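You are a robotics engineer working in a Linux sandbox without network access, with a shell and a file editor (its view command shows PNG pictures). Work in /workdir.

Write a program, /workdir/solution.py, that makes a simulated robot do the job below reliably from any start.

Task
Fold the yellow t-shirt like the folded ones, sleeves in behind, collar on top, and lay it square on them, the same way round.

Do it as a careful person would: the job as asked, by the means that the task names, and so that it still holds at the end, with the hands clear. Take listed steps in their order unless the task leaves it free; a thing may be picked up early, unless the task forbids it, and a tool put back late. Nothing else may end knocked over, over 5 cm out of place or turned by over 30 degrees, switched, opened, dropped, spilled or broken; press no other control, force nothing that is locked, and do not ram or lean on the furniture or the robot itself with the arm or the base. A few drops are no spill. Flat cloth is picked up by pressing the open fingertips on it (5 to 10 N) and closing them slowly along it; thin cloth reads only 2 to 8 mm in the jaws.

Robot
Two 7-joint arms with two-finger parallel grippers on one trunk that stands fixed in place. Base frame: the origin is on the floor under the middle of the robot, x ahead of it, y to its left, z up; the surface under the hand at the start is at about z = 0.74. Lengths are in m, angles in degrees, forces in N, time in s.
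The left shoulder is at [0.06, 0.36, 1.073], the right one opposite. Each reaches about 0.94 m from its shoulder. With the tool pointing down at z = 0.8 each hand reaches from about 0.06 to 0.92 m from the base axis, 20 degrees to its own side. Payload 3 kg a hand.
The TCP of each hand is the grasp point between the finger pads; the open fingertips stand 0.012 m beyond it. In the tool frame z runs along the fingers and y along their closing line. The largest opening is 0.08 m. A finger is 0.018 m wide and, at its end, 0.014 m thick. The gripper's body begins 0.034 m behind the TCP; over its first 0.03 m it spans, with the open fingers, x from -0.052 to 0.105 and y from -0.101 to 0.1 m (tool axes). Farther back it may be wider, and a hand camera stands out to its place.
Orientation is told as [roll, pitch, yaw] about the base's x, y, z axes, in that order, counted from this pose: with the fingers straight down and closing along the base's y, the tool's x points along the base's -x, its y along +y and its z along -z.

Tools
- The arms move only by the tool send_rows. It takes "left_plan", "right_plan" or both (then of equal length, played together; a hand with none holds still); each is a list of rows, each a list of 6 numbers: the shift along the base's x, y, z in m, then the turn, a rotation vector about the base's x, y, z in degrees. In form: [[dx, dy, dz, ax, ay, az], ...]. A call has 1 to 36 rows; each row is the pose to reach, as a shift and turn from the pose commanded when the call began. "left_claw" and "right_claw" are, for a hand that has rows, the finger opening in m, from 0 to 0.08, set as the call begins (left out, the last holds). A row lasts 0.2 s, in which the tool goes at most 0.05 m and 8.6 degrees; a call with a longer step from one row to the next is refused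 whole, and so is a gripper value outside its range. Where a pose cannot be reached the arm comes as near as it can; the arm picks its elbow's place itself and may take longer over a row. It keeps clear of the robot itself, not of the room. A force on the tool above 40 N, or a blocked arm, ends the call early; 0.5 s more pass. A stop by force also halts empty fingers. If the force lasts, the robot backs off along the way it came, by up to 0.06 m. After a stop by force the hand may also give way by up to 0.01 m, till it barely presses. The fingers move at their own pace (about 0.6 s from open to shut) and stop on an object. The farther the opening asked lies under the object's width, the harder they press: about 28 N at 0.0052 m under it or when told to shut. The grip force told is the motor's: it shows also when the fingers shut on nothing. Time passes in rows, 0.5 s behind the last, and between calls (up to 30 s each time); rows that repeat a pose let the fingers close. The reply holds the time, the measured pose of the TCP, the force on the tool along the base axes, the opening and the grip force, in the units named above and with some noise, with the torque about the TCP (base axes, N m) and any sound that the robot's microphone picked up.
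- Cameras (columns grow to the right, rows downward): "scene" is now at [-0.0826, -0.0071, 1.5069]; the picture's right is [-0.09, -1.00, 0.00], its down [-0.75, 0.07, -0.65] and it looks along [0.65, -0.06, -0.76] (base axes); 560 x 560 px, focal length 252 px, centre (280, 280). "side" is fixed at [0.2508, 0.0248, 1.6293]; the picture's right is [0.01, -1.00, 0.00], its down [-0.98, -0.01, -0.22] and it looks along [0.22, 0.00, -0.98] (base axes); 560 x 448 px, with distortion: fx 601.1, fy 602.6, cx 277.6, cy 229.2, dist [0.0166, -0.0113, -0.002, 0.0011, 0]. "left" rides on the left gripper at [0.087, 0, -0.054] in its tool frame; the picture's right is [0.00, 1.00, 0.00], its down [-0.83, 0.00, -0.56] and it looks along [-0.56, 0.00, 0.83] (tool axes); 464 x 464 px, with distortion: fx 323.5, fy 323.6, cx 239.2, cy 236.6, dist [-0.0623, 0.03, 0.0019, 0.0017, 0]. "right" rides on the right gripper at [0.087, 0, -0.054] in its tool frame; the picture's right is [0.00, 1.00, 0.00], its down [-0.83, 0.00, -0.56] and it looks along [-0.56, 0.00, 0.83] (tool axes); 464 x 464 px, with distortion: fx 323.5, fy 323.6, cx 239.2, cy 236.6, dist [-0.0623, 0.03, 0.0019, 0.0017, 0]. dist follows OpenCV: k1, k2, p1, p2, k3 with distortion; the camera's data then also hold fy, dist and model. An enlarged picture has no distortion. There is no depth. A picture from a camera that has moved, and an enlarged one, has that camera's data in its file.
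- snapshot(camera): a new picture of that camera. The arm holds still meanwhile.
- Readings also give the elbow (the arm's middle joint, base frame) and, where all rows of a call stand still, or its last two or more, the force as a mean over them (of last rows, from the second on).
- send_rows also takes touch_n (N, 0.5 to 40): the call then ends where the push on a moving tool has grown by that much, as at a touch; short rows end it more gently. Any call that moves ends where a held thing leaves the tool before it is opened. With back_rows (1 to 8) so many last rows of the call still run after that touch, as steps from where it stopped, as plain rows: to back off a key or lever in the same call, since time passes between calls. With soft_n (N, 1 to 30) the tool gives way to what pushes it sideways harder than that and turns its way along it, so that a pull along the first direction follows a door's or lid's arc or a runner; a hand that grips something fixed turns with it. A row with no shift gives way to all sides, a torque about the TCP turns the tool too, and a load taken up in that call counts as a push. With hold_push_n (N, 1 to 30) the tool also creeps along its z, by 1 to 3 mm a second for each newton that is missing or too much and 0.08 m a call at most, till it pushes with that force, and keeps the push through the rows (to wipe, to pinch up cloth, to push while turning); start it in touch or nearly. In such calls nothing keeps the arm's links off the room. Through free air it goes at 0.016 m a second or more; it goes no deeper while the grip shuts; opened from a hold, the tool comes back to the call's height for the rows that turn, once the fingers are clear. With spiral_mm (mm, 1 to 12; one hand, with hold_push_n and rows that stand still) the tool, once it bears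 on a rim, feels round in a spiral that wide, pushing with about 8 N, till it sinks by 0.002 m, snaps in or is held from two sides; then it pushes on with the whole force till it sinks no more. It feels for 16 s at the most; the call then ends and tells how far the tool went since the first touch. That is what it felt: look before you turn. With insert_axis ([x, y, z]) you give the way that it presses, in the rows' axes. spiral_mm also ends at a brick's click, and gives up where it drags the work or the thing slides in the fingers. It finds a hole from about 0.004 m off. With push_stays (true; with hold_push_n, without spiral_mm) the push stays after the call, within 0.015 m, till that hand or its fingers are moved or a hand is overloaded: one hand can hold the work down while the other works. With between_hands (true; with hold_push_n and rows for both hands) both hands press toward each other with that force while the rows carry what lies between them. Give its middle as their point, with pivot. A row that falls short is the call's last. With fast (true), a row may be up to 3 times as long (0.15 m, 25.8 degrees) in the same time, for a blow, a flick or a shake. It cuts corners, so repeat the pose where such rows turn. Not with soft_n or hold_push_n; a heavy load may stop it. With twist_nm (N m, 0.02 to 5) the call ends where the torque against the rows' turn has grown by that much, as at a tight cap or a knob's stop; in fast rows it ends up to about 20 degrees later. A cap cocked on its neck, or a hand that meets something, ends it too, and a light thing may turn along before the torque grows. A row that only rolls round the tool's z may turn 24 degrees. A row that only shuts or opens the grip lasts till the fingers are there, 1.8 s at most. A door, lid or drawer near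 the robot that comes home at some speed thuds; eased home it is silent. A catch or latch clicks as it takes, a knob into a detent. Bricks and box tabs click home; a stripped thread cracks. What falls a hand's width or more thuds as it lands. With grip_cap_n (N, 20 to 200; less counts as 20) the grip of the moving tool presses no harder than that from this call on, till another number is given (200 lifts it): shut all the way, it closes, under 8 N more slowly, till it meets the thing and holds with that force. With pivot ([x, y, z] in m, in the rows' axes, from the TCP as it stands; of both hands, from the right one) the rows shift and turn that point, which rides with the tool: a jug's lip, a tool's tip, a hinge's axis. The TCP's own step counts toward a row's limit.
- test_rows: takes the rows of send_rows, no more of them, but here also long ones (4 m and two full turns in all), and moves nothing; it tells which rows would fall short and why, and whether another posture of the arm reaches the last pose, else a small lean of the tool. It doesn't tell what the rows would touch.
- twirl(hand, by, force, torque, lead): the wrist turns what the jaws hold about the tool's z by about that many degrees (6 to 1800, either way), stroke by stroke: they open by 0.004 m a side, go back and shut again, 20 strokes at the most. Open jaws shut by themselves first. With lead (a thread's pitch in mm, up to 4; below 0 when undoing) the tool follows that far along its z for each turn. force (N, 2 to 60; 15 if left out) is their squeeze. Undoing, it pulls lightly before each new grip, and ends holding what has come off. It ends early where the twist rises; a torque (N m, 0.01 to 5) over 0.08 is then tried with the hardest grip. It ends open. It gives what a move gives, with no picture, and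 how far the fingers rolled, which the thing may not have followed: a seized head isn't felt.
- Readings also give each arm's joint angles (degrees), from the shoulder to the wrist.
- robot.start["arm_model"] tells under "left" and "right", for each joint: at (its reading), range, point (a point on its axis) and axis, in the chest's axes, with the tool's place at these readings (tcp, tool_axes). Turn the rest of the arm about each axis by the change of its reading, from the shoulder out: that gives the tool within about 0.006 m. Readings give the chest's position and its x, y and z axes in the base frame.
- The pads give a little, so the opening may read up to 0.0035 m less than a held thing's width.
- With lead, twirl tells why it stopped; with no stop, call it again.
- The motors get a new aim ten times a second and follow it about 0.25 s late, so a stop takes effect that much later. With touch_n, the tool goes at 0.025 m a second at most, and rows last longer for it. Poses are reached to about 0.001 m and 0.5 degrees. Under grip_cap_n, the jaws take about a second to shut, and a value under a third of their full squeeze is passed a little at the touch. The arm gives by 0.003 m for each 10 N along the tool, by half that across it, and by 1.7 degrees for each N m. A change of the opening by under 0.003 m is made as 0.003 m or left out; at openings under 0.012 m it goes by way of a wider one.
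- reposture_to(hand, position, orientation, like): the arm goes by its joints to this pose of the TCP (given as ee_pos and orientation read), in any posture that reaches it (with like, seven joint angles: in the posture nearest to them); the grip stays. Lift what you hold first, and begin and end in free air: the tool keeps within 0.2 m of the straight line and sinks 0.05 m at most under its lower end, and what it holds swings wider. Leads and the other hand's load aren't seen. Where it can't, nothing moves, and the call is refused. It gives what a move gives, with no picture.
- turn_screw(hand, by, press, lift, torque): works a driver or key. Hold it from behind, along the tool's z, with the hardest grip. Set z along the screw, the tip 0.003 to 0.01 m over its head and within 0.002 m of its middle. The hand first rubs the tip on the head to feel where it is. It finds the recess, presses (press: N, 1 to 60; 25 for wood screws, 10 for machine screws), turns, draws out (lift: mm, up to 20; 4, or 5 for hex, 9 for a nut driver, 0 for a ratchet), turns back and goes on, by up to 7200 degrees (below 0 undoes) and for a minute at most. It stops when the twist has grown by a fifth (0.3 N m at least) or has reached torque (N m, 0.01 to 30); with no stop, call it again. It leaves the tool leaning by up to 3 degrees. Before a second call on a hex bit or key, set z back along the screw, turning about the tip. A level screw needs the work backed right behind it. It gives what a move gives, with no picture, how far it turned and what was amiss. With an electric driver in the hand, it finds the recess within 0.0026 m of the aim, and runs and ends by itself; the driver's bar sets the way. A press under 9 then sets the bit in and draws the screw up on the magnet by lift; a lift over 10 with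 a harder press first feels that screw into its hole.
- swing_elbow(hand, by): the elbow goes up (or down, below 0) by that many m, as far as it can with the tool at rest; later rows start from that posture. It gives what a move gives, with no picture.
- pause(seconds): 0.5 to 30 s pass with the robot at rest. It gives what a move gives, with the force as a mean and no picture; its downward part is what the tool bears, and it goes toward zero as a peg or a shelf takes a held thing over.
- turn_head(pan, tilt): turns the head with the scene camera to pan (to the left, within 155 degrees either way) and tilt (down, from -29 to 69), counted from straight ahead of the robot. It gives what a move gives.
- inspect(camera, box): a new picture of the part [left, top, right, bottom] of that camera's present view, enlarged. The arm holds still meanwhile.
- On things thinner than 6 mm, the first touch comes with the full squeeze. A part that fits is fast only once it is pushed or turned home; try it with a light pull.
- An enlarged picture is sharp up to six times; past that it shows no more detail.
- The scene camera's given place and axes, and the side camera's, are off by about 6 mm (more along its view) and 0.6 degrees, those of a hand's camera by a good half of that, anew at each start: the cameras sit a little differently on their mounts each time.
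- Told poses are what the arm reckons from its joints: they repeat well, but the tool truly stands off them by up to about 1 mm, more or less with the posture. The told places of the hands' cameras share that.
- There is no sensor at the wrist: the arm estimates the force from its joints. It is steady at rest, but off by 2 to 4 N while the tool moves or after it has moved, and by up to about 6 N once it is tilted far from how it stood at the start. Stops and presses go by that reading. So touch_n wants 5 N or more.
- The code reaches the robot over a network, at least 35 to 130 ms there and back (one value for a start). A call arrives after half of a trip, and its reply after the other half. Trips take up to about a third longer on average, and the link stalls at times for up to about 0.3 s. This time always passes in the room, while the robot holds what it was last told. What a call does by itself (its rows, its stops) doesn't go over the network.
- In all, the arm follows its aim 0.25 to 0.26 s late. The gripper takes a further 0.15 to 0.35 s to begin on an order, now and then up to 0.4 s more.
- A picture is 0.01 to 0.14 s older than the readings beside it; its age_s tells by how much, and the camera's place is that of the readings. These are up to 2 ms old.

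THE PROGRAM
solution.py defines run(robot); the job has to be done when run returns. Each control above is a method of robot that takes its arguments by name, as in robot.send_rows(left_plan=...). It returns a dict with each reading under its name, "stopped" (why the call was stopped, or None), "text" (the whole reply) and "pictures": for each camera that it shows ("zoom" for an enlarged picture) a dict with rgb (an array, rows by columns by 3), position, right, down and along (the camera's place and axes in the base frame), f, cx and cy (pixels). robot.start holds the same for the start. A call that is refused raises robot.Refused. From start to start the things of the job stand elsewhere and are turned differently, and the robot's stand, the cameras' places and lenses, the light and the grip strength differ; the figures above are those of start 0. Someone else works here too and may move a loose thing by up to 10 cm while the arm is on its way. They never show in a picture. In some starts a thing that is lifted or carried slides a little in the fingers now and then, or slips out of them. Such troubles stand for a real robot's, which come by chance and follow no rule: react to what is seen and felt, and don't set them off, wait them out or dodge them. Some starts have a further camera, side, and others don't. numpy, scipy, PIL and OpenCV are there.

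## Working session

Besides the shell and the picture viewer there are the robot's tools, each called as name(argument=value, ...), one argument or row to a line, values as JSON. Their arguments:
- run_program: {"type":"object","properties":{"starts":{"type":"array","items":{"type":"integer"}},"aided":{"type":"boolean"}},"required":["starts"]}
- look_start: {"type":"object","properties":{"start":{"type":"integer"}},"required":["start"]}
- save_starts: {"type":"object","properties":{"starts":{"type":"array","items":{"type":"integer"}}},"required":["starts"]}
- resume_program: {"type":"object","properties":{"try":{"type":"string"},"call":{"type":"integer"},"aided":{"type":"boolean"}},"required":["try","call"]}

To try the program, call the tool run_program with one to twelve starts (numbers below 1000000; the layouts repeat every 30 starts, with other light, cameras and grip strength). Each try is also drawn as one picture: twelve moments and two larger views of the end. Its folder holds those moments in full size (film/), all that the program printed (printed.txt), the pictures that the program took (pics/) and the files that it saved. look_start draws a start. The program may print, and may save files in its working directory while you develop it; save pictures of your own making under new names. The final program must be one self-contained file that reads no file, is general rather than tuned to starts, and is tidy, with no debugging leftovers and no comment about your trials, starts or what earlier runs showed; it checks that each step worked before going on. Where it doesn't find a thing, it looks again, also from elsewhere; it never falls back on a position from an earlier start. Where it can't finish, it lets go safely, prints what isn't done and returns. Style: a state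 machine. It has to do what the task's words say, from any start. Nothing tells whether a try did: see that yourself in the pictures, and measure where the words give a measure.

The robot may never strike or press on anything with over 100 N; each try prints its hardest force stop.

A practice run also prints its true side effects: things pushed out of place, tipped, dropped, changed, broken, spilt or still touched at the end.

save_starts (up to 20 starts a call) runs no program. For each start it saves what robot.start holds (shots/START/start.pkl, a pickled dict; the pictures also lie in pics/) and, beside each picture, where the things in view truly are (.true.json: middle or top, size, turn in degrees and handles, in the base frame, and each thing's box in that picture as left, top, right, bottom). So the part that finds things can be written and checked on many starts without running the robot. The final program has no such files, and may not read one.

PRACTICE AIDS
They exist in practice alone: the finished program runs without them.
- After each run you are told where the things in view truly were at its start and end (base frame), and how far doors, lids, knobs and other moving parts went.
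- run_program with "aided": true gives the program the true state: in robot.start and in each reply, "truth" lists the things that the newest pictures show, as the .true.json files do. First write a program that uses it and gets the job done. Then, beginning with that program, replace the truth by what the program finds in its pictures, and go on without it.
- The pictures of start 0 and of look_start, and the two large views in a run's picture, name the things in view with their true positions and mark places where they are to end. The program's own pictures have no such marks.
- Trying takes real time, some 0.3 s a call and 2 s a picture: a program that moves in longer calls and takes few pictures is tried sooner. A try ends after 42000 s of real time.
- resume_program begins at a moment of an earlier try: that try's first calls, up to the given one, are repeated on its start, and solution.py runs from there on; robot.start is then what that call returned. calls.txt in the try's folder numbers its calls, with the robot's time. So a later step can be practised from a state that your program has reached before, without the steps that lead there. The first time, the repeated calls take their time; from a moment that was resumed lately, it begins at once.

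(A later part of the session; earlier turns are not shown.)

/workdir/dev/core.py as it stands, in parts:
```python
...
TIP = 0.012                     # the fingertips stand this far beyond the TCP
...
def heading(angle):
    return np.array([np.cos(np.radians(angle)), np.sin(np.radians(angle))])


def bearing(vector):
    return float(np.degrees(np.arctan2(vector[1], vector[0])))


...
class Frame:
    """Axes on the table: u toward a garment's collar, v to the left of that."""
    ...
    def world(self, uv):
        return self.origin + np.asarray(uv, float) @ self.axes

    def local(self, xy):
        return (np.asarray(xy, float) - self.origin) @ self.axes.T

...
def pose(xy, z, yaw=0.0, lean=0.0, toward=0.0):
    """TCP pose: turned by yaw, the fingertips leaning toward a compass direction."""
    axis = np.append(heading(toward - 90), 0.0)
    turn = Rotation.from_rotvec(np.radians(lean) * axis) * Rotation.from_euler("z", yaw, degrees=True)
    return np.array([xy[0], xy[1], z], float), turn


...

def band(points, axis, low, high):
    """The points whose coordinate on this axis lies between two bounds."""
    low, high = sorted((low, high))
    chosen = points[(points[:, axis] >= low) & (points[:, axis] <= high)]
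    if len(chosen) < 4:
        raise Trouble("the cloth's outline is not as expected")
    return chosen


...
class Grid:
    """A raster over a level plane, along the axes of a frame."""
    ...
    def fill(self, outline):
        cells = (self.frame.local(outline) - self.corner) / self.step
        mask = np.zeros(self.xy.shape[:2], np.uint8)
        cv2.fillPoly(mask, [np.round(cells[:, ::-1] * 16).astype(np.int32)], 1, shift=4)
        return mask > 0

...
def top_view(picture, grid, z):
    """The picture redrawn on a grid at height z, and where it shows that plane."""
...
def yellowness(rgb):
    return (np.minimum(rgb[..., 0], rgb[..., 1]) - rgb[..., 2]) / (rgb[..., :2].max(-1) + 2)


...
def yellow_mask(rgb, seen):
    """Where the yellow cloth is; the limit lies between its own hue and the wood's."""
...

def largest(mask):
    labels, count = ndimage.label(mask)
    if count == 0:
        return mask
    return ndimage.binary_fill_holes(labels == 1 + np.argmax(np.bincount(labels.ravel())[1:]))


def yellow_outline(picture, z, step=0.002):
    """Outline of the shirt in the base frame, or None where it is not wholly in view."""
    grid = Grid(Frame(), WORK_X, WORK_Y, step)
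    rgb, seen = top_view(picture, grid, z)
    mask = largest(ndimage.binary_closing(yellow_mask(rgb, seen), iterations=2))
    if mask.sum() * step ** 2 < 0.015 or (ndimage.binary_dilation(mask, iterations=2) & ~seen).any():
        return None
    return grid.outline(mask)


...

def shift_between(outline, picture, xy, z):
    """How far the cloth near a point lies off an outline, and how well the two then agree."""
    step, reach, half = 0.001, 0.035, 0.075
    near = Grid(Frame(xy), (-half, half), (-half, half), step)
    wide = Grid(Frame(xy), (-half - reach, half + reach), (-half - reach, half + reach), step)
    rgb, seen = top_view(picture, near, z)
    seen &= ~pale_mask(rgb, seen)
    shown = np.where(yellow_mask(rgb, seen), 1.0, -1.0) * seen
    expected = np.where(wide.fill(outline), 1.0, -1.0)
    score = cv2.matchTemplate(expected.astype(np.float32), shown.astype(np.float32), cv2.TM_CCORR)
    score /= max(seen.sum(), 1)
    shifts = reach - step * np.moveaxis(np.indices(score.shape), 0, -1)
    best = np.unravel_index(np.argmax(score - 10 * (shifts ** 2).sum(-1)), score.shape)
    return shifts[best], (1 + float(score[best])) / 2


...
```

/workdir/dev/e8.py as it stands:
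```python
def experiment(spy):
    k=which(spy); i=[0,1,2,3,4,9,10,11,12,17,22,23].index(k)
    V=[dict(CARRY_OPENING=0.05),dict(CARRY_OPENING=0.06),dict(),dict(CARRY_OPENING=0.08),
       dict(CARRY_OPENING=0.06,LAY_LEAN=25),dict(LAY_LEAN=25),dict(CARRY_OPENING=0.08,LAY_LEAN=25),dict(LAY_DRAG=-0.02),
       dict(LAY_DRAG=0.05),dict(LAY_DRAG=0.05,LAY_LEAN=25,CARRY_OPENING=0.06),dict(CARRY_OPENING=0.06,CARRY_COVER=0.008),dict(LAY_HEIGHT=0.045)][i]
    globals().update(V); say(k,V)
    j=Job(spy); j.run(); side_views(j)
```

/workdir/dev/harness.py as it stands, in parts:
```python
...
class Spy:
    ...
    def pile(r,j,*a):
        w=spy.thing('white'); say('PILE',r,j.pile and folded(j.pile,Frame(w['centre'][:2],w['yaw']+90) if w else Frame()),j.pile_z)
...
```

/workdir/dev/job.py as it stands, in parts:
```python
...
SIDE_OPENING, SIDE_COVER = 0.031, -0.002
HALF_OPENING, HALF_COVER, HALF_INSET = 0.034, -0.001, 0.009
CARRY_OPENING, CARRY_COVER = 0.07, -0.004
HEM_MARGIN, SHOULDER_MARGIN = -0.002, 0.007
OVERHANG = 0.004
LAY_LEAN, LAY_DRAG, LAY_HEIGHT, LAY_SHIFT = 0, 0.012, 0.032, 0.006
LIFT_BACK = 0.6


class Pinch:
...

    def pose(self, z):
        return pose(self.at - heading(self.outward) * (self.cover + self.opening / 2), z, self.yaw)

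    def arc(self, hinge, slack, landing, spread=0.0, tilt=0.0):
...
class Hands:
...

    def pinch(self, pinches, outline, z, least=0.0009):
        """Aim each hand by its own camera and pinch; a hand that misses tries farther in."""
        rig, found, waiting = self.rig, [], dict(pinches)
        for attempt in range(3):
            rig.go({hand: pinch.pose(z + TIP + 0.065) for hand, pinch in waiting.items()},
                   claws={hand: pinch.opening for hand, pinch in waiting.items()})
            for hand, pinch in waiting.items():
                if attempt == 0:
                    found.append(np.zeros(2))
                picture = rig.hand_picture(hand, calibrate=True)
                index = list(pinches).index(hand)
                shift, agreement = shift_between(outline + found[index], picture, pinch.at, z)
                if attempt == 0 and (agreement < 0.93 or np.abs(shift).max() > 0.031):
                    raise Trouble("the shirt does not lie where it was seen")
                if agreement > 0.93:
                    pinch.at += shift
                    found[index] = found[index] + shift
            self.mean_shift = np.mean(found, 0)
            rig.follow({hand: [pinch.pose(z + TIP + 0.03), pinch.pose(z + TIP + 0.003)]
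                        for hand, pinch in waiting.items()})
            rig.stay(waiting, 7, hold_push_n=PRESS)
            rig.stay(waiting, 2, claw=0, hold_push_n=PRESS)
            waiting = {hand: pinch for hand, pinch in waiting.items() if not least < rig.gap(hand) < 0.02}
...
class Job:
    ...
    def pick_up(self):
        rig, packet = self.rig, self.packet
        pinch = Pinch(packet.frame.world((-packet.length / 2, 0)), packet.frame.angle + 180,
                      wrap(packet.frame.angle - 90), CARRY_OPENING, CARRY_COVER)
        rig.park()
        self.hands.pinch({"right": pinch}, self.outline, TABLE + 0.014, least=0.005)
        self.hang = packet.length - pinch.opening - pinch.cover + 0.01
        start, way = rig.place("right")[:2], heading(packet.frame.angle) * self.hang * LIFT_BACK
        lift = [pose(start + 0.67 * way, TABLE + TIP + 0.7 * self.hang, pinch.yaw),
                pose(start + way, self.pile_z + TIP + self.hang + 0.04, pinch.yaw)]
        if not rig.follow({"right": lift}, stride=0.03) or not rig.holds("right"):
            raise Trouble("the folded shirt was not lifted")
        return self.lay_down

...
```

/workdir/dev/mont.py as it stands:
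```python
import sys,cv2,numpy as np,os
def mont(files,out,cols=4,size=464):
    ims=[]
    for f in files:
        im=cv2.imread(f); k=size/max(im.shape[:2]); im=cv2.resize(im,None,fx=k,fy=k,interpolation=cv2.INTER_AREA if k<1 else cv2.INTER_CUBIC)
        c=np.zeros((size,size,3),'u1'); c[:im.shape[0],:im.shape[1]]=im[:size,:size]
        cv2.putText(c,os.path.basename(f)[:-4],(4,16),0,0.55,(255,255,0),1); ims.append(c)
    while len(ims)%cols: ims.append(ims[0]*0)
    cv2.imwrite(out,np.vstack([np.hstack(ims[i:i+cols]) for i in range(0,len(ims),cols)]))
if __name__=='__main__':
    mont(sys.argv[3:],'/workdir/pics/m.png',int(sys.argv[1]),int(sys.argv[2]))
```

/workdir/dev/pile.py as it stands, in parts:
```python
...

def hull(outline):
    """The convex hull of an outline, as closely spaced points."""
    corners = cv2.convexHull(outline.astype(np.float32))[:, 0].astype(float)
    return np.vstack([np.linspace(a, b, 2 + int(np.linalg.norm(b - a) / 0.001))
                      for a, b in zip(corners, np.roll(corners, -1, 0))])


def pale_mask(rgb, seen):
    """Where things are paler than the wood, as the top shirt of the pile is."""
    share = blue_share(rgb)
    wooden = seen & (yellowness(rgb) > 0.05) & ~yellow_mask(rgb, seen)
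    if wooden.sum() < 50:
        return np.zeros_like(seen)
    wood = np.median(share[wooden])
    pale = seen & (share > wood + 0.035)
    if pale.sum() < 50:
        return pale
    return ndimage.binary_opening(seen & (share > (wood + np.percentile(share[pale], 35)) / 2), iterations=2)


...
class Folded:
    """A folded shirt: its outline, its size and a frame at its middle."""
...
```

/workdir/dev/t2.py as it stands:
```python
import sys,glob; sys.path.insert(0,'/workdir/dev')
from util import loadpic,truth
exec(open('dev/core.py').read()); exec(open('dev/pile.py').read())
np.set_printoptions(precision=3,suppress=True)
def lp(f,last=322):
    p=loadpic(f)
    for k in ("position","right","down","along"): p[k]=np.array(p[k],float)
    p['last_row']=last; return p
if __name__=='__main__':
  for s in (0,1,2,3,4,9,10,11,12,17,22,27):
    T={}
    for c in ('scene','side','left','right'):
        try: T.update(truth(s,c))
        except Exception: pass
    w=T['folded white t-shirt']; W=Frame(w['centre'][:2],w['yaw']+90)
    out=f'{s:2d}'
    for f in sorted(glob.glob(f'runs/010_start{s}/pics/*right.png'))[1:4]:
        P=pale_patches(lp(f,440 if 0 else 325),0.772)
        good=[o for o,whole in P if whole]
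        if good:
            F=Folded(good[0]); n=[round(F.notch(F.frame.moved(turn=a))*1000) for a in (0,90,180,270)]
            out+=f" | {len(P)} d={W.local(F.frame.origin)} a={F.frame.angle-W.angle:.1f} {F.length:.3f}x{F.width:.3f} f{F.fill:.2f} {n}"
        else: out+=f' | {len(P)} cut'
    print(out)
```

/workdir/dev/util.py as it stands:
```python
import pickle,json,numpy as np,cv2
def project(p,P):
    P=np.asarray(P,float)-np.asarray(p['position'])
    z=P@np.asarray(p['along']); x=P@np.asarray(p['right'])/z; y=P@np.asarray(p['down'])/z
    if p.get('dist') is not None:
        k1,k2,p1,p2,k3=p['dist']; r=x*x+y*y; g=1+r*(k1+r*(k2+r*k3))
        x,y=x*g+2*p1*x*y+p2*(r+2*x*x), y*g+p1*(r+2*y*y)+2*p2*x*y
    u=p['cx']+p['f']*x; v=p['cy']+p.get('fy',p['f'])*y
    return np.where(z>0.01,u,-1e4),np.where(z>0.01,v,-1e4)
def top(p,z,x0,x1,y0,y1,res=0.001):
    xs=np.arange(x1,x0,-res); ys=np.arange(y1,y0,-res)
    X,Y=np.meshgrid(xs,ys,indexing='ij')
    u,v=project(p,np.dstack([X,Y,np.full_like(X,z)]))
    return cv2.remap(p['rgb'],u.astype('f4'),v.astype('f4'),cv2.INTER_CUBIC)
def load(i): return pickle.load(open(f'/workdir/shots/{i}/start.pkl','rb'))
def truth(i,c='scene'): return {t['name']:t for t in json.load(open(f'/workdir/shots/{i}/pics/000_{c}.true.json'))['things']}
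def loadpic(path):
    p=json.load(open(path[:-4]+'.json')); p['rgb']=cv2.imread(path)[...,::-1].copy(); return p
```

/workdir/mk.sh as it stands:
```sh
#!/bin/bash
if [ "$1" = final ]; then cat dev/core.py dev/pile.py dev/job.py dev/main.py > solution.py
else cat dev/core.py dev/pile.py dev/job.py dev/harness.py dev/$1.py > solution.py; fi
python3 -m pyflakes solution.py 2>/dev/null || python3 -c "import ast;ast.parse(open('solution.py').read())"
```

run_program(
  starts=[0,1,2,3,4,9,10,11,12,17,22,23],
  aided=true,
)

```text
start 0: the program ran to its end; ended at 104 s after 60 calls; force stops 0; side effects: none; picture: runs/012_start0/film.png
truly, at the start (base frame, m): yellow t-shirt middle [0.536, -0.012, 0.742], its own corners (two of the hem, then the upper outer ends) [[0.277, -0.13, 0.742], [0.341, 0.196, 0.742], [0.698, 0.213, 0.743], [0.6, -0.282, 0.743]], the middle of its top edge [0.735, -0.051, 0.742], 100% lying open; folded white t-shirt middle [0.462, -0.406, 0.771], turned -108.0 degrees; folded red t-shirt middle [0.471, -0.405, 0.75], turned -110.0 degrees
truly, at the end (base frame, m): yellow t-shirt middle [0.426, 0.015, 0.755], its own corners (two of the hem, then the upper outer ends) [[0.324, 0.028, 0.757], [0.331, 0.054, 0.757], [0.381, -0.027, 0.755], [0.46, -0.005, 0.757]], the middle of its top edge [0.326, 0.02, 0.759], 24% lying open; folded red t-shirt middle [0.471, -0.405, 0.75], turned -110.0 degrees; folded white t-shirt middle [0.462, -0.406, 0.771], turned -108.0 degrees
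EXC Trouble('the shirt does not lie where it was seen')

start 1: the program ran to its end; ended at 108 s after 62 calls; force stops 0; side effects: none; picture: runs/012_start1/film.png
truly, at the start (base frame, m): yellow t-shirt middle [0.541, 0.019, 0.742], its own corners (two of the hem, then the upper outer ends) [[0.317, -0.157, 0.742], [0.303, 0.175, 0.742], [0.645, 0.276, 0.743], [0.667, -0.228, 0.743]], the middle of its top edge [0.744, 0.028, 0.742], 100% lying open; folded white t-shirt middle [0.465, -0.525, 0.771], turned -57.0 degrees; folded red t-shirt middle [0.47, -0.52, 0.75], turned -60.0 degrees
truly, at the end (base frame, m): yellow t-shirt middle [0.426, 0.016, 0.754], its own corners (two of the hem, then the upper outer ends) [[0.329, -0.017, 0.755], [0.325, 0.048, 0.757], [0.403, -0.031, 0.771], [0.435, -0.017, 0.755]], the middle of its top edge [0.33, 0.026, 0.747], 28% lying open
EXC Trouble('the shirt does not lie where it was seen')

start 2: the program ran to its end; ended at 108 s after 60 calls; force stops 0; side effects: none; picture: runs/012_start2/film.png
truly, at the start (base frame, m): yellow t-shirt middle [0.563, -0.078, 0.742], its own corners (two of the hem, then the upper outer ends) [[0.335, -0.248, 0.742], [0.329, 0.084, 0.742], [0.674, 0.176, 0.743], [0.682, -0.328, 0.743]], the middle of its top edge [0.766, -0.074, 0.742], 100% lying open; folded white t-shirt middle [0.464, -0.439, 0.771], turned -81.0 degrees; folded red t-shirt middle [0.475, -0.427, 0.75], turned -83.0 degrees
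truly, at the end (base frame, m): yellow t-shirt middle [0.452, -0.079, 0.754], its own corners (two of the hem, then the upper outer ends) [[0.35, -0.089, 0.755], [0.35, -0.065, 0.757], [0.42, -0.136, 0.756], [0.476, -0.094, 0.752]], the middle of its top edge [0.352, -0.08, 0.759], 25% lying open; folded red t-shirt middle [0.475, -0.427, 0.75], turned -83.0 degrees; folded white t-shirt middle [0.464, -0.439, 0.771], turned -81.0 degrees
EXC Trouble('the shirt does not lie where it was seen')

start 3: the program ran to its end; ended at 103 s after 60 calls; force stops 0; side effects: none; picture: runs/012_start3/film.png
truly, at the start (base frame, m): yellow t-shirt middle [0.562, -0.081, 0.742], its own corners (two of the hem, then the upper outer ends) [[0.357, -0.28, 0.742], [0.309, 0.05, 0.742], [0.639, 0.186, 0.743], [0.713, -0.314, 0.743]], the middle of its top edge [0.763, -0.051, 0.742], 100% lying open; folded white t-shirt middle [0.558, -0.566, 0.771], turned -108.0 degrees; folded red t-shirt middle [0.568, -0.564, 0.75], turned -110.0 degrees
truly, at the end (base frame, m): yellow t-shirt middle [0.442, -0.096, 0.755], its own corners (two of the hem, then the upper outer ends) [[0.349, -0.11, 0.756], [0.347, -0.083, 0.755], [0.415, -0.161, 0.763], [0.478, -0.12, 0.748]], the middle of its top edge [0.338, -0.115, 0.751], 25% lying open
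EXC Trouble('the shirt does not lie where it was seen')

start 4: the program ran to its end; ended at 111 s after 60 calls; force stops 0; side effects: none; picture: runs/012_start4/film.png
truly, at the start (base frame, m): yellow t-shirt middle [0.538, -0.033, 0.742], its own corners (two of the hem, then the upper outer ends) [[0.324, -0.222, 0.742], [0.291, 0.11, 0.742], [0.628, 0.229, 0.743], [0.677, -0.273, 0.743]], the middle of its top edge [0.74, -0.013, 0.742], 100% lying open; folded white t-shirt middle [0.496, -0.503, 0.771], turned -117.0 degrees; folded red t-shirt middle [0.505, -0.499, 0.75], turned -119.0 degrees
truly, at the end (base frame, m): yellow t-shirt middle [0.43, -0.052, 0.754], its own corners (two of the hem, then the upper outer ends) [[0.329, -0.087, 0.757], [0.324, -0.043, 0.754], [0.414, -0.108, 0.77], [0.438, -0.068, 0.744]], the middle of its top edge [0.328, -0.057, 0.754], 26% lying open
EXC Trouble('the shirt does not lie where it was seen')

start 9: the program ran to its end; ended at 122 s after 60 calls; force stops 0; side effects: none; picture: runs/012_start9/film.png
truly, at the start (base frame, m): yellow t-shirt middle [0.549, 0.029, 0.742], its own corners (two of the hem, then the upper outer ends) [[0.356, -0.182, 0.742], [0.288, 0.144, 0.742], [0.61, 0.299, 0.743], [0.71, -0.194, 0.742]], the middle of its top edge [0.748, 0.07, 0.742], 100% lying open; folded white t-shirt middle [0.528, -0.529, 0.771], turned -85.0 degrees; folded red t-shirt middle [0.54, -0.521, 0.75], turned -87.0 degrees
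truly, at the end (base frame, m): yellow t-shirt middle [0.434, 0.004, 0.754], its own corners (two of the hem, then the upper outer ends) [[0.344, -0.043, 0.749], [0.327, 0.014, 0.757], [0.414, -0.049, 0.764], [0.484, -0.031, 0.749]], the middle of its top edge [0.334, -0.028, 0.75], 27% lying open
EXC Trouble('the shirt does not lie where it was seen')

start 10: the program ran to its end; ended at 115 s after 60 calls; force stops 0; side effects: none; picture: runs/012_start10/film.png
truly, at the start (base frame, m): yellow t-shirt middle [0.543, -0.038, 0.742], its own corners (two of the hem, then the upper outer ends) [[0.287, -0.163, 0.742], [0.343, 0.166, 0.742], [0.699, 0.191, 0.743], [0.613, -0.306, 0.743]], the middle of its top edge [0.743, -0.072, 0.742], 100% lying open; folded white t-shirt middle [0.457, -0.482, 0.771], turned -66.0 degrees; folded red t-shirt middle [0.465, -0.475, 0.75], turned -69.0 degrees
truly, at the end (base frame, m): yellow t-shirt middle [0.424, -0.023, 0.755], its own corners (two of the hem, then the upper outer ends) [[0.323, -0.023, 0.756], [0.329, -0.003, 0.751], [0.387, -0.071, 0.758], [0.434, -0.061, 0.749]], the middle of its top edge [0.324, -0.004, 0.754], 25% lying open
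EXC Trouble('the shirt does not lie where it was seen')

start 11: the program ran to its end; ended at 109 s after 60 calls; force stops 0; side effects: none; picture: runs/012_start11/film.png
truly, at the start (base frame, m): yellow t-shirt middle [0.549, -0.114, 0.742], its own corners (two of the hem, then the upper outer ends) [[0.311, -0.27, 0.742], [0.325, 0.062, 0.742], [0.675, 0.133, 0.743], [0.653, -0.371, 0.743]], the middle of its top edge [0.752, -0.123, 0.742], 100% lying open; folded white t-shirt middle [0.487, -0.548, 0.771], turned -103.0 degrees; folded red t-shirt middle [0.497, -0.549, 0.75], turned -106.0 degrees
truly, at the end (base frame, m): yellow t-shirt middle [0.435, -0.108, 0.755], its own corners (two of the hem, then the upper outer ends) [[0.336, -0.12, 0.756], [0.335, -0.077, 0.756], [0.399, -0.155, 0.767], [0.467, -0.154, 0.749]], the middle of its top edge [0.332, -0.113, 0.759], 26% lying open; folded red t-shirt middle [0.497, -0.549, 0.75], turned -106.0 degrees; folded white t-shirt middle [0.487, -0.548, 0.771], turned -103.0 degrees
EXC Trouble('the shirt does not lie where it was seen')

start 12: the program ran to its end; ended at 106 s after 60 calls; force stops 0; side effects: none; picture: runs/012_start12/film.png
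truly, at the start (base frame, m): yellow t-shirt middle [0.566, 0.069, 0.742], its own corners (two of the hem, then the upper outer ends) [[0.313, -0.062, 0.742], [0.361, 0.268, 0.742], [0.716, 0.302, 0.743], [0.643, -0.197, 0.743]], the middle of its top edge [0.767, 0.04, 0.742], 100% lying open; folded white t-shirt middle [0.543, -0.372, 0.771], turned -61.0 degrees; folded red t-shirt middle [0.55, -0.368, 0.75], turned -64.0 degrees
truly, at the end (base frame, m): yellow t-shirt middle [0.452, 0.09, 0.755], its own corners (two of the hem, then the upper outer ends) [[0.354, 0.096, 0.757], [0.357, 0.124, 0.756], [0.416, 0.034, 0.767], [0.472, 0.062, 0.749]], the middle of its top edge [0.354, 0.1, 0.761], 24% lying open
EXC Trouble('the shirt does not lie where it was seen')

start 17: the program ran to its end; ended at 102 s after 60 calls; force stops 0; side effects: none; picture: runs/012_start17/film.png
truly, at the start (base frame, m): yellow t-shirt middle [0.532, -0.066, 0.742], its own corners (two of the hem, then the upper outer ends) [[0.311, -0.246, 0.742], [0.291, 0.087, 0.742], [0.63, 0.193, 0.742], [0.662, -0.31, 0.743]], the middle of its top edge [0.735, -0.053, 0.742], 100% lying open; folded white t-shirt middle [0.554, -0.437, 0.771], turned -97.0 degrees; folded red t-shirt middle [0.564, -0.44, 0.75], turned -99.0 degrees
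truly, at the end (base frame, m): yellow t-shirt middle [0.417, -0.073, 0.755], its own corners (two of the hem, then the upper outer ends) [[0.316, -0.088, 0.757], [0.316, -0.063, 0.757], [0.396, -0.128, 0.769], [0.45, -0.097, 0.749]], the middle of its top edge [0.314, -0.086, 0.761], 24% lying open; folded red t-shirt middle [0.564, -0.44, 0.75], turned -99.0 degrees; folded white t-shirt middle [0.554, -0.437, 0.771], turned -97.0 degrees
EXC Trouble('the shirt does not lie where it was seen')

start 22: the program ran to its end; ended at 107 s after 60 calls; force stops 0; side effects: none; picture: runs/012_start22/film.png
truly, at the start (base frame, m): yellow t-shirt middle [0.539, 0.004, 0.742], its own corners (two of the hem, then the upper outer ends) [[0.284, -0.124, 0.742], [0.336, 0.205, 0.742], [0.692, 0.235, 0.743], [0.613, -0.263, 0.743]], the middle of its top edge [0.739, -0.028, 0.742], 100% lying open; folded white t-shirt middle [0.533, -0.457, 0.771], turned -80.0 degrees; folded red t-shirt middle [0.544, -0.445, 0.75], turned -82.0 degrees
truly, at the end (base frame, m): yellow t-shirt middle [0.423, 0.02, 0.754], its own corners (two of the hem, then the upper outer ends) [[0.329, 0.016, 0.749], [0.327, 0.059, 0.757], [0.379, -0.025, 0.768], [0.45, -0.034, 0.75]], the middle of its top edge [0.321, 0.031, 0.748], 26% lying open
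EXC Trouble('the shirt does not lie where it was seen')

start 23: the program ran to its end; ended at 100 s after 60 calls; force stops 0; side effects: none; picture: runs/012_start23/film.png
truly, at the start (base frame, m): yellow t-shirt middle [0.567, -0.033, 0.742], its own corners (two of the hem, then the upper outer ends) [[0.37, -0.239, 0.742], [0.309, 0.089, 0.742], [0.634, 0.236, 0.743], [0.726, -0.26, 0.743]], the middle of its top edge [0.766, 0.004, 0.742], 100% lying open; folded white t-shirt middle [0.401, -0.39, 0.771], turned -96.0 degrees; folded red t-shirt middle [0.411, -0.393, 0.75], turned -99.0 degrees
truly, at the end (base frame, m): yellow t-shirt middle [0.457, -0.059, 0.753], its own corners (two of the hem, then the upper outer ends) [[0.365, -0.109, 0.758], [0.347, -0.043, 0.75], [0.429, -0.108, 0.769], [0.498, -0.093, 0.756]], the middle of its top edge [0.359, -0.074, 0.747], 27% lying open; folded red t-shirt middle [0.411, -0.393, 0.75], turned -99.0 degrees; folded white t-shirt middle [0.401, -0.39, 0.771], turned -96.0 degrees
EXC Trouble('the shirt does not lie where it was seen')
```

```bash
cd /workdir; for s in 0 1 2 3 4 9 10 11 12 17 22 23; do echo "s$s" $(grep -h -E '^(PILE|STRIP|PACKET)' runs/012_start$s/log.txt | cut -c1-95 | tr '\n' ' ') $(grep -h ^closeup runs/012_start$s/log.txt | tail -3 | cut -c8- | tr '\n' ' ') $(grep -h ^PINCH runs/012_start$s/log.txt | tail -1); done; tail -22 runs/012_start0/log.txt | cut -c1-200 | head -12; python3 dev/mont.py 6 320 $(for s in 0 1 2 3 4 9 10 11 12 17 22 23; do ls runs/012_start$s/pics/*right.png | tail -2 | head -1; done) $(for s in 0 1 2 3 4 9; do ls runs/012_start$s/pics/*right.png | tail -1; done)
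```

```text
s0 PILE True d=[-0.002 0.001] a=1.2 0.223x0.182 fill 0.95 0.7648518227965231 STRIP [[0.074, 0.078, 0.084], [-0.092, -0.091, -0.089]] PACKET d=[-0.109 0.008] a=1.6 0.214x0.174 fill 0.97 [0. 0.002] 0.991 [ 0.001 -0.006] 0.99 [-0.003 0.001] 0.858 PINCH [3.8, 5.5]
s1 PILE True d=[-0.003 0.005] a=0.5 0.223x0.183 fill 0.95 0.7703874676372396 STRIP [[0.102, 0.105, 0.107], [-0.084, -0.082, -0.079]] PACKET d=[-0.115 -0.009] a=2.0 0.213x0.190 fill 0.97 [0.002 0.002] 0.993 [ 0.002 -0.012] 0.99 [-0.001 -0.018] 0.877 PINCH [2.0, 2.7]
s2 PILE True d=[-0.002 -0. ] a=1.0 0.223x0.182 fill 0.95 0.7692881148665508 STRIP [[0.087, 0.089, 0.091], [-0.079, -0.079, -0.079]] PACKET d=[-0.103 -0.004] a=1.9 0.211x0.169 fill 0.99 [0.003 0.008] 0.992 [ 0.001 -0.006] 0.991 [-0.004 0.003] 0.867 PINCH [2.0, 2.6]
s3 PILE True d=[-0.004 0.006] a=1.6 0.222x0.181 fill 0.95 0.7728725411042976 STRIP [[0.088, 0.093, 0.097], [-0.081, -0.077, -0.075]] PACKET d=[-0.108 -0.006] a=1.5 0.216x0.177 fill 0.97 [ 0.003 -0.002] 0.993 [ 0.005 -0.015] 0.991 [ 0.002 -0.01 ] 0.872 PINCH [2.4, 3.1]
s4 PILE True d=[-0.004 0.001] a=1.2 0.222x0.182 fill 0.95 0.7686921631292678 STRIP [[0.079, 0.078, 0.079], [-0.093, -0.091, -0.091]] PACKET d=[-0.124 0.011] a=0.4 0.215x0.179 fill 0.98 [0.003 0.004] 0.992 [ 0.007 -0.007] 0.989 [ 0.001 -0.007] 0.893 PINCH [3.7, 3.0]
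s9 PILE True d=[-0.004 -0.003] a=1.2 0.224x0.183 fill 0.95 0.7645867729272449 STRIP [[0.084, 0.081, 0.081], [-0.101, -0.101, -0.102]] PACKET d=[-0.111 0.01 ] a=1.2 0.216x0.185 fill 0.97 [0.003 0.011] 0.991 [0.008 0.001] 0.989 [ 0.003 -0.018] 0.881 PINCH [3.1, 2.7]
s10 PILE True d=[-0.004 0.005] a=0.4 0.222x0.182 fill 0.95 0.7711960320852727 STRIP [[0.105, 0.105, 0.105], [-0.064, -0.067, -0.075]] PACKET d=[-0.098 -0.019] a=-0.7 0.217x0.182 fill 0.98 [0.006 0.002] 0.993 [ 0.004 -0.011] 0.989 [0. 0.] 0.855 PINCH [2.7, 2.6]
s11 PILE True d=[0.001 0.001] a=0.1 0.224x0.183 fill 0.95 0.7672749621227616 STRIP [[0.083, 0.086, 0.089], [-0.091, -0.091, -0.09]] PACKET d=[-0.104 0.003] a=0.6 0.220x0.181 fill 0.97 [-0.001 0.005] 0.993 [ 0.001 -0.004] 0.991 [-0.004 -0.006] 0.865 PINCH [3.1, 2.5]
s12 PILE True d=[-0.003 -0.003] a=0.3 0.221x0.181 fill 0.95 0.7644046031429501 STRIP [[0.087, 0.09, 0.094], [-0.078, -0.075, -0.076]] PACKET d=[-0.102 -0.01 ] a=1.2 0.210x0.171 fill 0.98 [0.007 0.007] 0.992 [ 0.005 -0.004] 0.992 [0.002 0.004] 0.875 PINCH [3.6, 2.7]
s17 PILE True d=[-0.003 0.001] a=0.8 0.223x0.182 fill 0.95 0.7654681602315118 STRIP [[0.085, 0.087, 0.091], [-0.079, -0.079, -0.079]] PACKET d=[-0.122 -0.005] a=1.0 0.214x0.171 fill 0.98 [0.007 0.007] 0.99 [ 0.005 -0.006] 0.993 [-0.002 -0.004] 0.882 PINCH [3.0, 2.3]
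s22 PILE True d=[-0.004 0.003] a=1.0 0.223x0.183 fill 0.95 0.7699367469268042 STRIP [[0.087, 0.089, 0.094], [-0.09, -0.088, -0.088]] PACKET d=[-0.107 -0. ] a=0.2 0.217x0.181 fill 0.98 [0.006 0.002] 0.992 [ 0.006 -0.01 ] 0.991 [ 0. -0.009] 0.862 PINCH [3.4, 2.9]
s23 PILE True d=[-0.002 0.002] a=0.7 0.223x0.182 fill 0.95 0.7693748198970366 STRIP [[0.093, 0.093, 0.095], [-0.089, -0.089, -0.089]] PACKET d=[-0.108 0.004] a=2.2 0.213x0.191 fill 0.97 [0.001 0.004] 0.993 [ 0.006 -0.006] 0.99 [ 0. -0.011] 0.873 PINCH [7.4, 2.9]
#58 repo t=101.0 w=1158 | r [0.53,-0.3,1.03] [0,0,0] Fz=0.1 gap=24.5 g=0 E=[0.09,-0.36,1.4] 
#59 send t=103.8 w=1163 right_=0.05 | r [0.503,0.004,0.831] [0,0,79] Fz=0.5 gap=50.4 g=0 E=[0.25,-0.26,1.32] 
#60 snapshot {'camera': 'right'}
closeup [-0.003  0.001] 0.858
Traceback (most recent call last):
  File "solution.py", line 822, in run
    instrument(spy); experiment(spy)
                     ~~~~~~~~~~^^^^^
  File "solution.py", line 831, in experiment
    j=Job(spy); j.run(); side_views(j)
                ~~~~~^^
  File "solution.py", line 592, in run
```

View /workdir/pics/m.png

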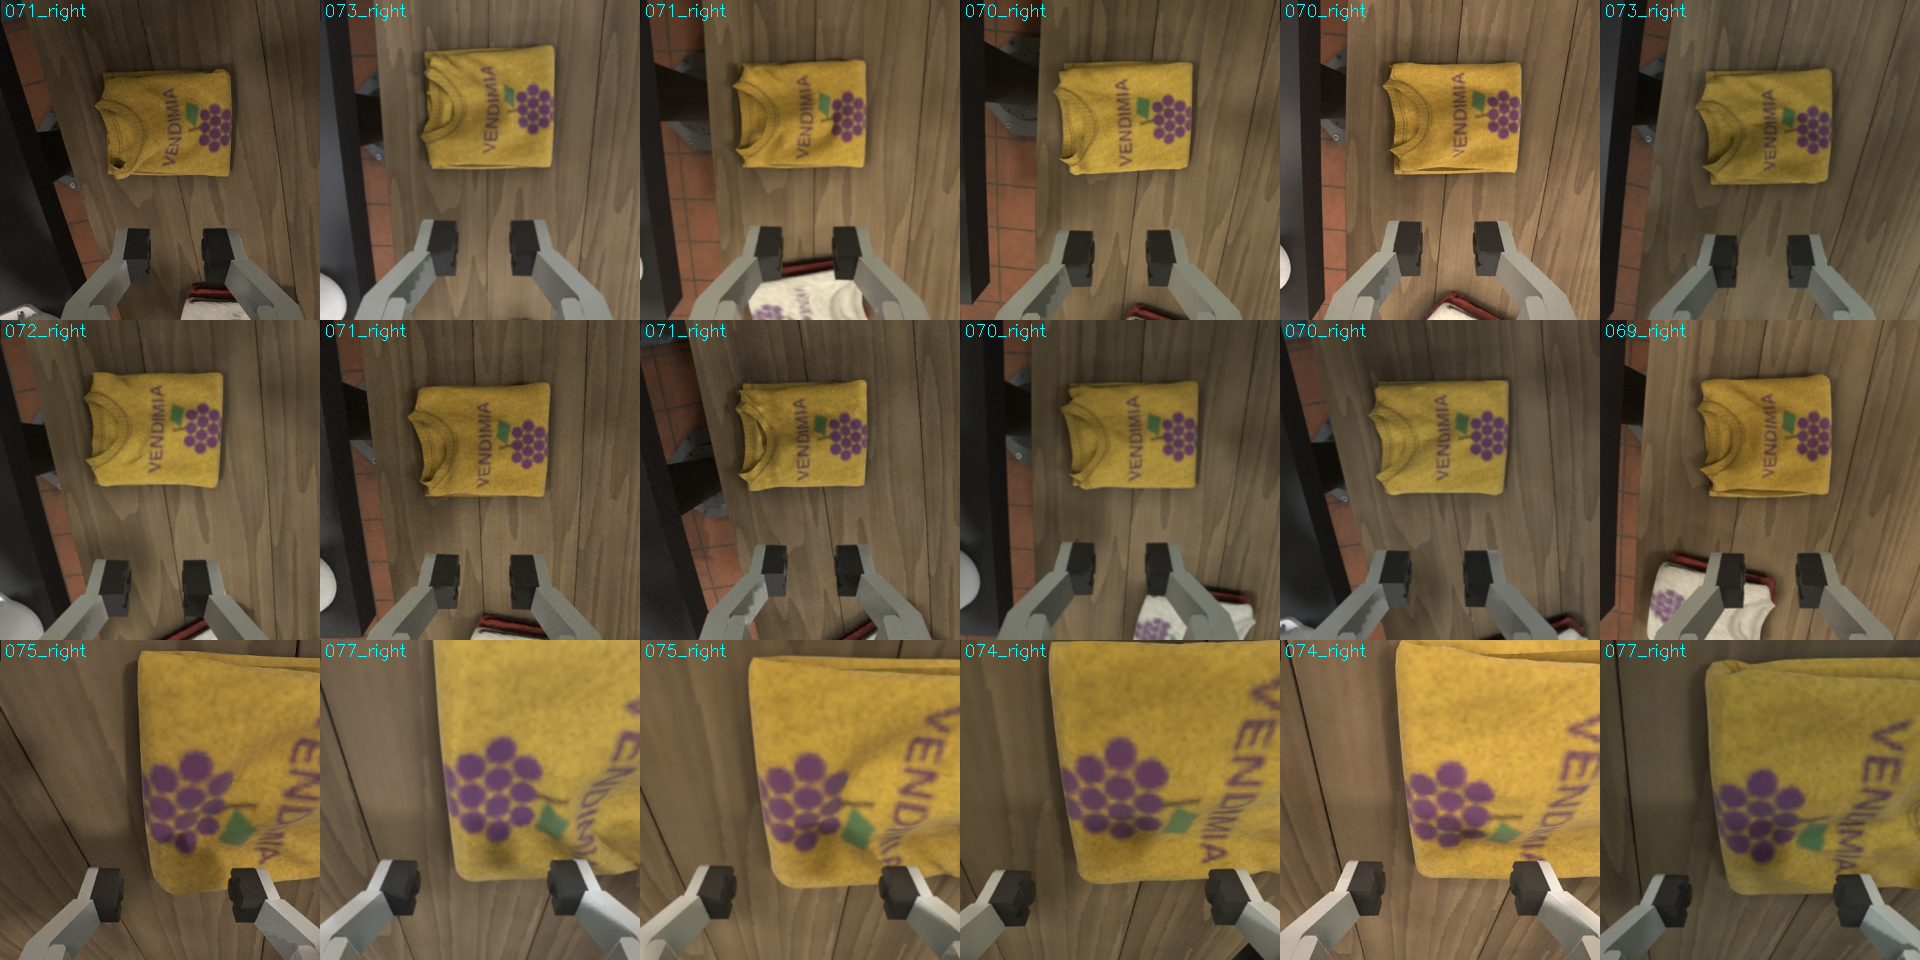

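```bash
cd /workdir && python3 - <<'E'
s=open('dev/core.py').read()
s=s.replace('''    seen &= ~pale_mask(rgb, seen)
    shown = np.where(yellow_mask(rgb, seen), 1.0, -1.0) * seen
''','''    shown = np.where(shirt_mask(rgb, seen, step), 1.0, -1.0) * seen
''')
s=s.replace('''def largest(mask):''','''def print_mask(rgb, seen):
    """Where the purple print is: hardly anything else holds less green than red and blue."""
    return seen & (rgb[..., 0] + rgb[..., 2] > 2.25 * rgb[..., 1]) & (rgb[..., 2] > 0.92 * rgb[..., 1])


def shirt_mask(rgb, seen, step):
    """The yellow cloth with its print and its dark creases."""
    yellow, reach = yellow_mask(rgb, seen), int(round(0.004 / step))
    near = ndimage.distance_transform_edt(~yellow) * step < 0.03
    mask = np.pad(yellow | print_mask(rgb, seen) & near, reach, mode="edge")
    mask = ndimage.binary_closing(mask, np.ones((3, 3)), reach)[reach:-reach, reach:-reach]
    return ndimage.binary_fill_holes(mask | ~seen) & seen if (~seen).mean() < 0.3 and False else ndimage.binary_fill_holes(mask)


def largest(mask):''')
s=s.replace("    return ndimage.binary_fill_holes(mask | ~seen) & seen if (~seen).mean() < 0.3 and False else ndimage.binary_fill_holes(mask)","    return ndimage.binary_fill_holes(mask)")
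s=s.replace("mask = largest(ndimage.binary_closing(yellow_mask(rgb, seen), iterations=2))","mask = largest(shirt_mask(rgb, seen, step))")
open('dev/core.py','w').write(s)
E
cat > dev/t4.py <<'E'
exec(open('dev/t2.py').read().split("if __name__")[0])
ims=[]
for s in (0,1,2,3,4,9,10,11,12,17,22,23):
    fs=sorted(glob.glob(f'runs/012_start{s}/pics/*right.png'))
    a,b=lp(fs[-2],305),lp(fs[-1],305)
    o=yellow_outline(a,0.752); F=Folded(hull(o),bearing(-a['right'][:2]))
    at=F.frame.world((-F.length/2,0))
    print(s,'%.3f %.3f'%(F.length,F.width),*[np.round(x,3) for x in shift_between(hull(o),b,at,0.754)])
    if s in (0,1,9,12):
        g=Grid(F.frame,(-.15,.15),(-.15,.15),0.0007); im=top_view(a,g,0.752)[0].astype('u1')[...,::-1].copy()
        for p in (F.frame.local(o)+0.15)/0.0007: cv2.circle(im,(int(p[1]),int(p[0])),0,(255,255,0))
        g=Grid(Frame(at),(-.075,.075),(-.075,.075),0.001); rgb,seen=top_view(b,g,0.754); m=shirt_mask(rgb,seen,0.001)
        im2=rgb.astype('u1')[...,::-1].copy(); im2[m^ndimage.binary_erosion(m)]=(255,255,0)
        ims.append(np.vstack([im,cv2.resize(im2,im.shape[:2])]))
cv2.imwrite('pics/m.png',np.hstack(ims))
E
python3 dev/t4.py
```

```text
0 0.215 0.174 [-0.013  0.005] 0.976
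1 0.213 0.190 [ 0.    -0.021] 0.984
2 0.211 0.169 [-0.004 -0.009] 0.974
3 0.217 0.178 [ 0.007 -0.011] 0.99
4 0.216 0.179 [-0.001 -0.012] 0.986
9 0.216 0.185 [ 0.005 -0.013] 0.945
10 0.219 0.183 [ 0.009 -0.012] 0.929
11 0.222 0.182 [-0.004 -0.008] 0.981
12 0.212 0.171 [-0.005  0.006] 0.984
17 0.213 0.170 [0.003 0.005] 0.978
22 0.219 0.182 [ 0.008 -0.007] 0.985
23 0.213 0.192 [-0.004 -0.01 ] 0.955
```

View /workdir/pics/m.png

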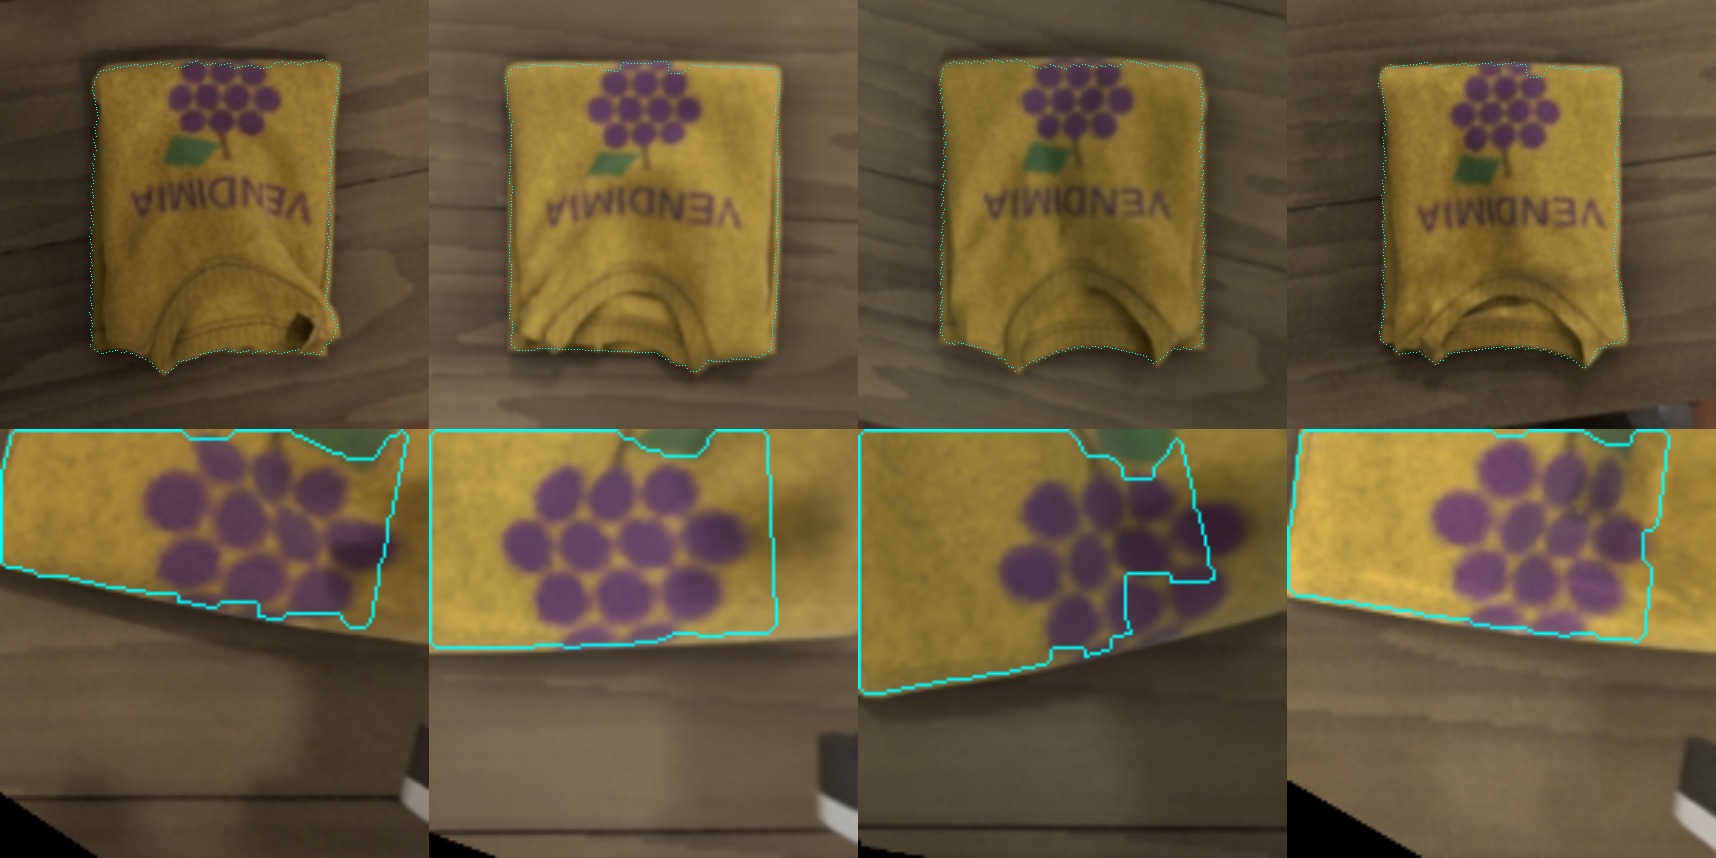

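```bash
cd /workdir && python3 - <<'E'
s=open('dev/core.py').read()
a=s.index('def print_mask'); b=s.index('def largest')
s=s[:a]+s[b:]
s=s.replace("mask = largest(shirt_mask(rgb, seen, step))","mask = largest(ndimage.binary_closing(yellow_mask(rgb, seen), iterations=2))")
s=s.replace('''def shift_between(outline, picture, xy, z):
    """How far the cloth near a point lies off an outline, and how well the two then agree."""
    step, reach, half = 0.001, 0.035, 0.075
''','''def shift_between(outline, picture, xy, z, printed=False):
    """How far the cloth near a point lies off an outline, and how well the two then agree.

    A folded shirt shows its print, so it is taken as the convex hull of its yellow parts.
    """
    step, reach, half = 0.001, 0.035, 0.115 if printed else 0.075
''')
s=s.replace('''    shown = np.where(shirt_mask(rgb, seen, step), 1.0, -1.0) * seen
''','''    cloth = yellow_mask(rgb, seen)
    if printed and cloth.any():
        cloth = near.fill(hull(near.xy[cloth]))
    shown = np.where(cloth, 1.0, -1.0) * seen
''')
p=open('dev/pile.py').read()
a=p.index('def hull'); b=p.index('def pale_mask')
s=s.replace('def band(',p[a:b]+'def band(',1); p=p[:a]+p[b:]
open('dev/core.py','w').write(s); open('dev/pile.py','w').write(p)
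j=open('dev/job.py').read()
j=j.replace('''    def pose(self, z):
        return pose(self.at - heading(self.outward) * (self.cover + self.opening / 2), z, self.yaw)
''','''    def pose(self, z, aside=0.0):
        middle = self.at - heading(self.outward) * (self.cover + self.opening / 2)
        return pose(middle - aside * heading(self.yaw), z, self.yaw)
''')
j=j.replace("def pinch(self, pinches, outline, z, least=0.0009):","def pinch(self, pinches, outline, z, folded=False):")
j=j.replace("rig, found, waiting = self.rig, [], dict(pinches)\n","rig, found, waiting = self.rig, [], dict(pinches)\n        least, aside = (0.005, 0.025) if folded else (0.0009, 0.0)\n")
j=j.replace("pinch.pose(z + TIP + 0.065)","pinch.pose(z + TIP + 0.065, aside)").replace("picture, pinch.at, z)","picture, pinch.at, z, folded)").replace("least=0.005)","folded=True)")
j=j.replace("agreement < 0.93 or","agreement < AGREE or").replace("agreement > 0.93","agreement > AGREE").replace("LIFT_BACK = 0.6","LIFT_BACK = 0.6\nAGREE = 0.93")
j=j.replace("HEM_MARGIN, SHOULDER_MARGIN = -0.002, 0.007","HEM_MARGIN, SHOULDER_MARGIN = 0.001, 0.011").replace("0.034, -0.001, 0.009","0.034, -0.003, 0.009").replace("OVERHANG = 0.004","OVERHANG = 0.008")
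open('dev/job.py','w').write(j)
t=open('dev/t4.py').read().split("    if s in")[0].replace("at,0.754)","at,0.754,True)"); open('dev/t4.py','w').write(t)
e=open('dev/e8.py').read().replace("globals().update(V)","globals().update(V,AGREE=0.7)"); open('dev/e8.py','w').write(e)
E
python3 dev/t4.py; ./mk.sh e8; python3 dev/mock.py | tail -7
```

```text
0 0.215 0.174 [-0.012  0.004] 0.995
1 0.211 0.190 [ 0.002 -0.009] 0.987
2 0.210 0.169 [-0.004 -0.001] 0.995
3 0.216 0.178 [ 0.008 -0.009] 0.988
4 0.215 0.179 [-0.001 -0.006] 0.993
9 0.216 0.185 [0.001 0.012] 0.942
10 0.218 0.183 [ 0.01  -0.003] 0.924
11 0.221 0.182 [-0.002  0.008] 0.971
12 0.211 0.171 [-0.004  0.005] 0.993
17 0.213 0.170 [0.004 0.001] 0.994
22 0.217 0.182 [ 0.009 -0.007] 0.998
23 0.213 0.192 [-0.003 -0.014] 0.935
PACKET d=[-0.111  0.   ] a=0.1 0.225x0.184 fill 0.99
TRUTH packet mid [-0.12  -0.002] [[0.409, 0.087], [0.409, 0.087], [0.409, 0.087], [0.409, 0.087], [0.409, 0.087]] top 0 open 1
closeup [-0.001  0.   ] 0.998
PINCH [8.0]
LAID d=[-0.  0.] a=-0.1 0.225x0.183 fill 0.99
TRUTH end mid [-0.05   0.402] [[-0.564, 0.248], [-0.564, 0.248], [-0.564, 0.248], [-0.564, 0.248], [-0.564, 0.248]] top 0 open 1
75
```

```bash
cd /workdir && cat > dev/t5.py <<'E'
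exec(open('dev/t2.py').read().split("if __name__")[0])
ims=[]
for s in (9,10,11,23):
    fs=sorted(glob.glob(f'runs/012_start{s}/pics/*right.png'))
    a,b=lp(fs[-2],305),lp(fs[-1],305)
    o=yellow_outline(a,0.752); F=Folded(hull(o),bearing(-a['right'][:2]))
    at=F.frame.world((-F.length/2,0))
    g=Grid(Frame(at),(-.115,.115),(-.115,.115),0.001); rgb,seen=top_view(b,g,0.754); m=yellow_mask(rgb,seen)
    hue=yellowness(rgb); print(s,np.percentile(hue[seen&~ndimage.binary_dilation(m,iterations=3)],[10,50,90,99]),np.percentile(hue[m],[1,10,50,90]))
    im2=rgb.astype('u1')[...,::-1].copy(); im2[m^ndimage.binary_erosion(m)]=(255,255,0)
    ims.append(cv2.resize(im2,None,fx=1.7,fy=1.7))
cv2.imwrite('pics/m.png',np.hstack(ims))
E
python3 dev/t5.py
```

```text
9 [-0.141  0.217  0.241  0.336] [0.367 0.414 0.461 0.475]
10 [-0.187  0.21   0.232  0.346] [0.364 0.406 0.46  0.467]
11 [-0.161  0.222  0.244  0.328] [0.365 0.405 0.452 0.465]
23 [-0.132  0.227  0.243  0.33 ] [0.369 0.408 0.454 0.461]
```

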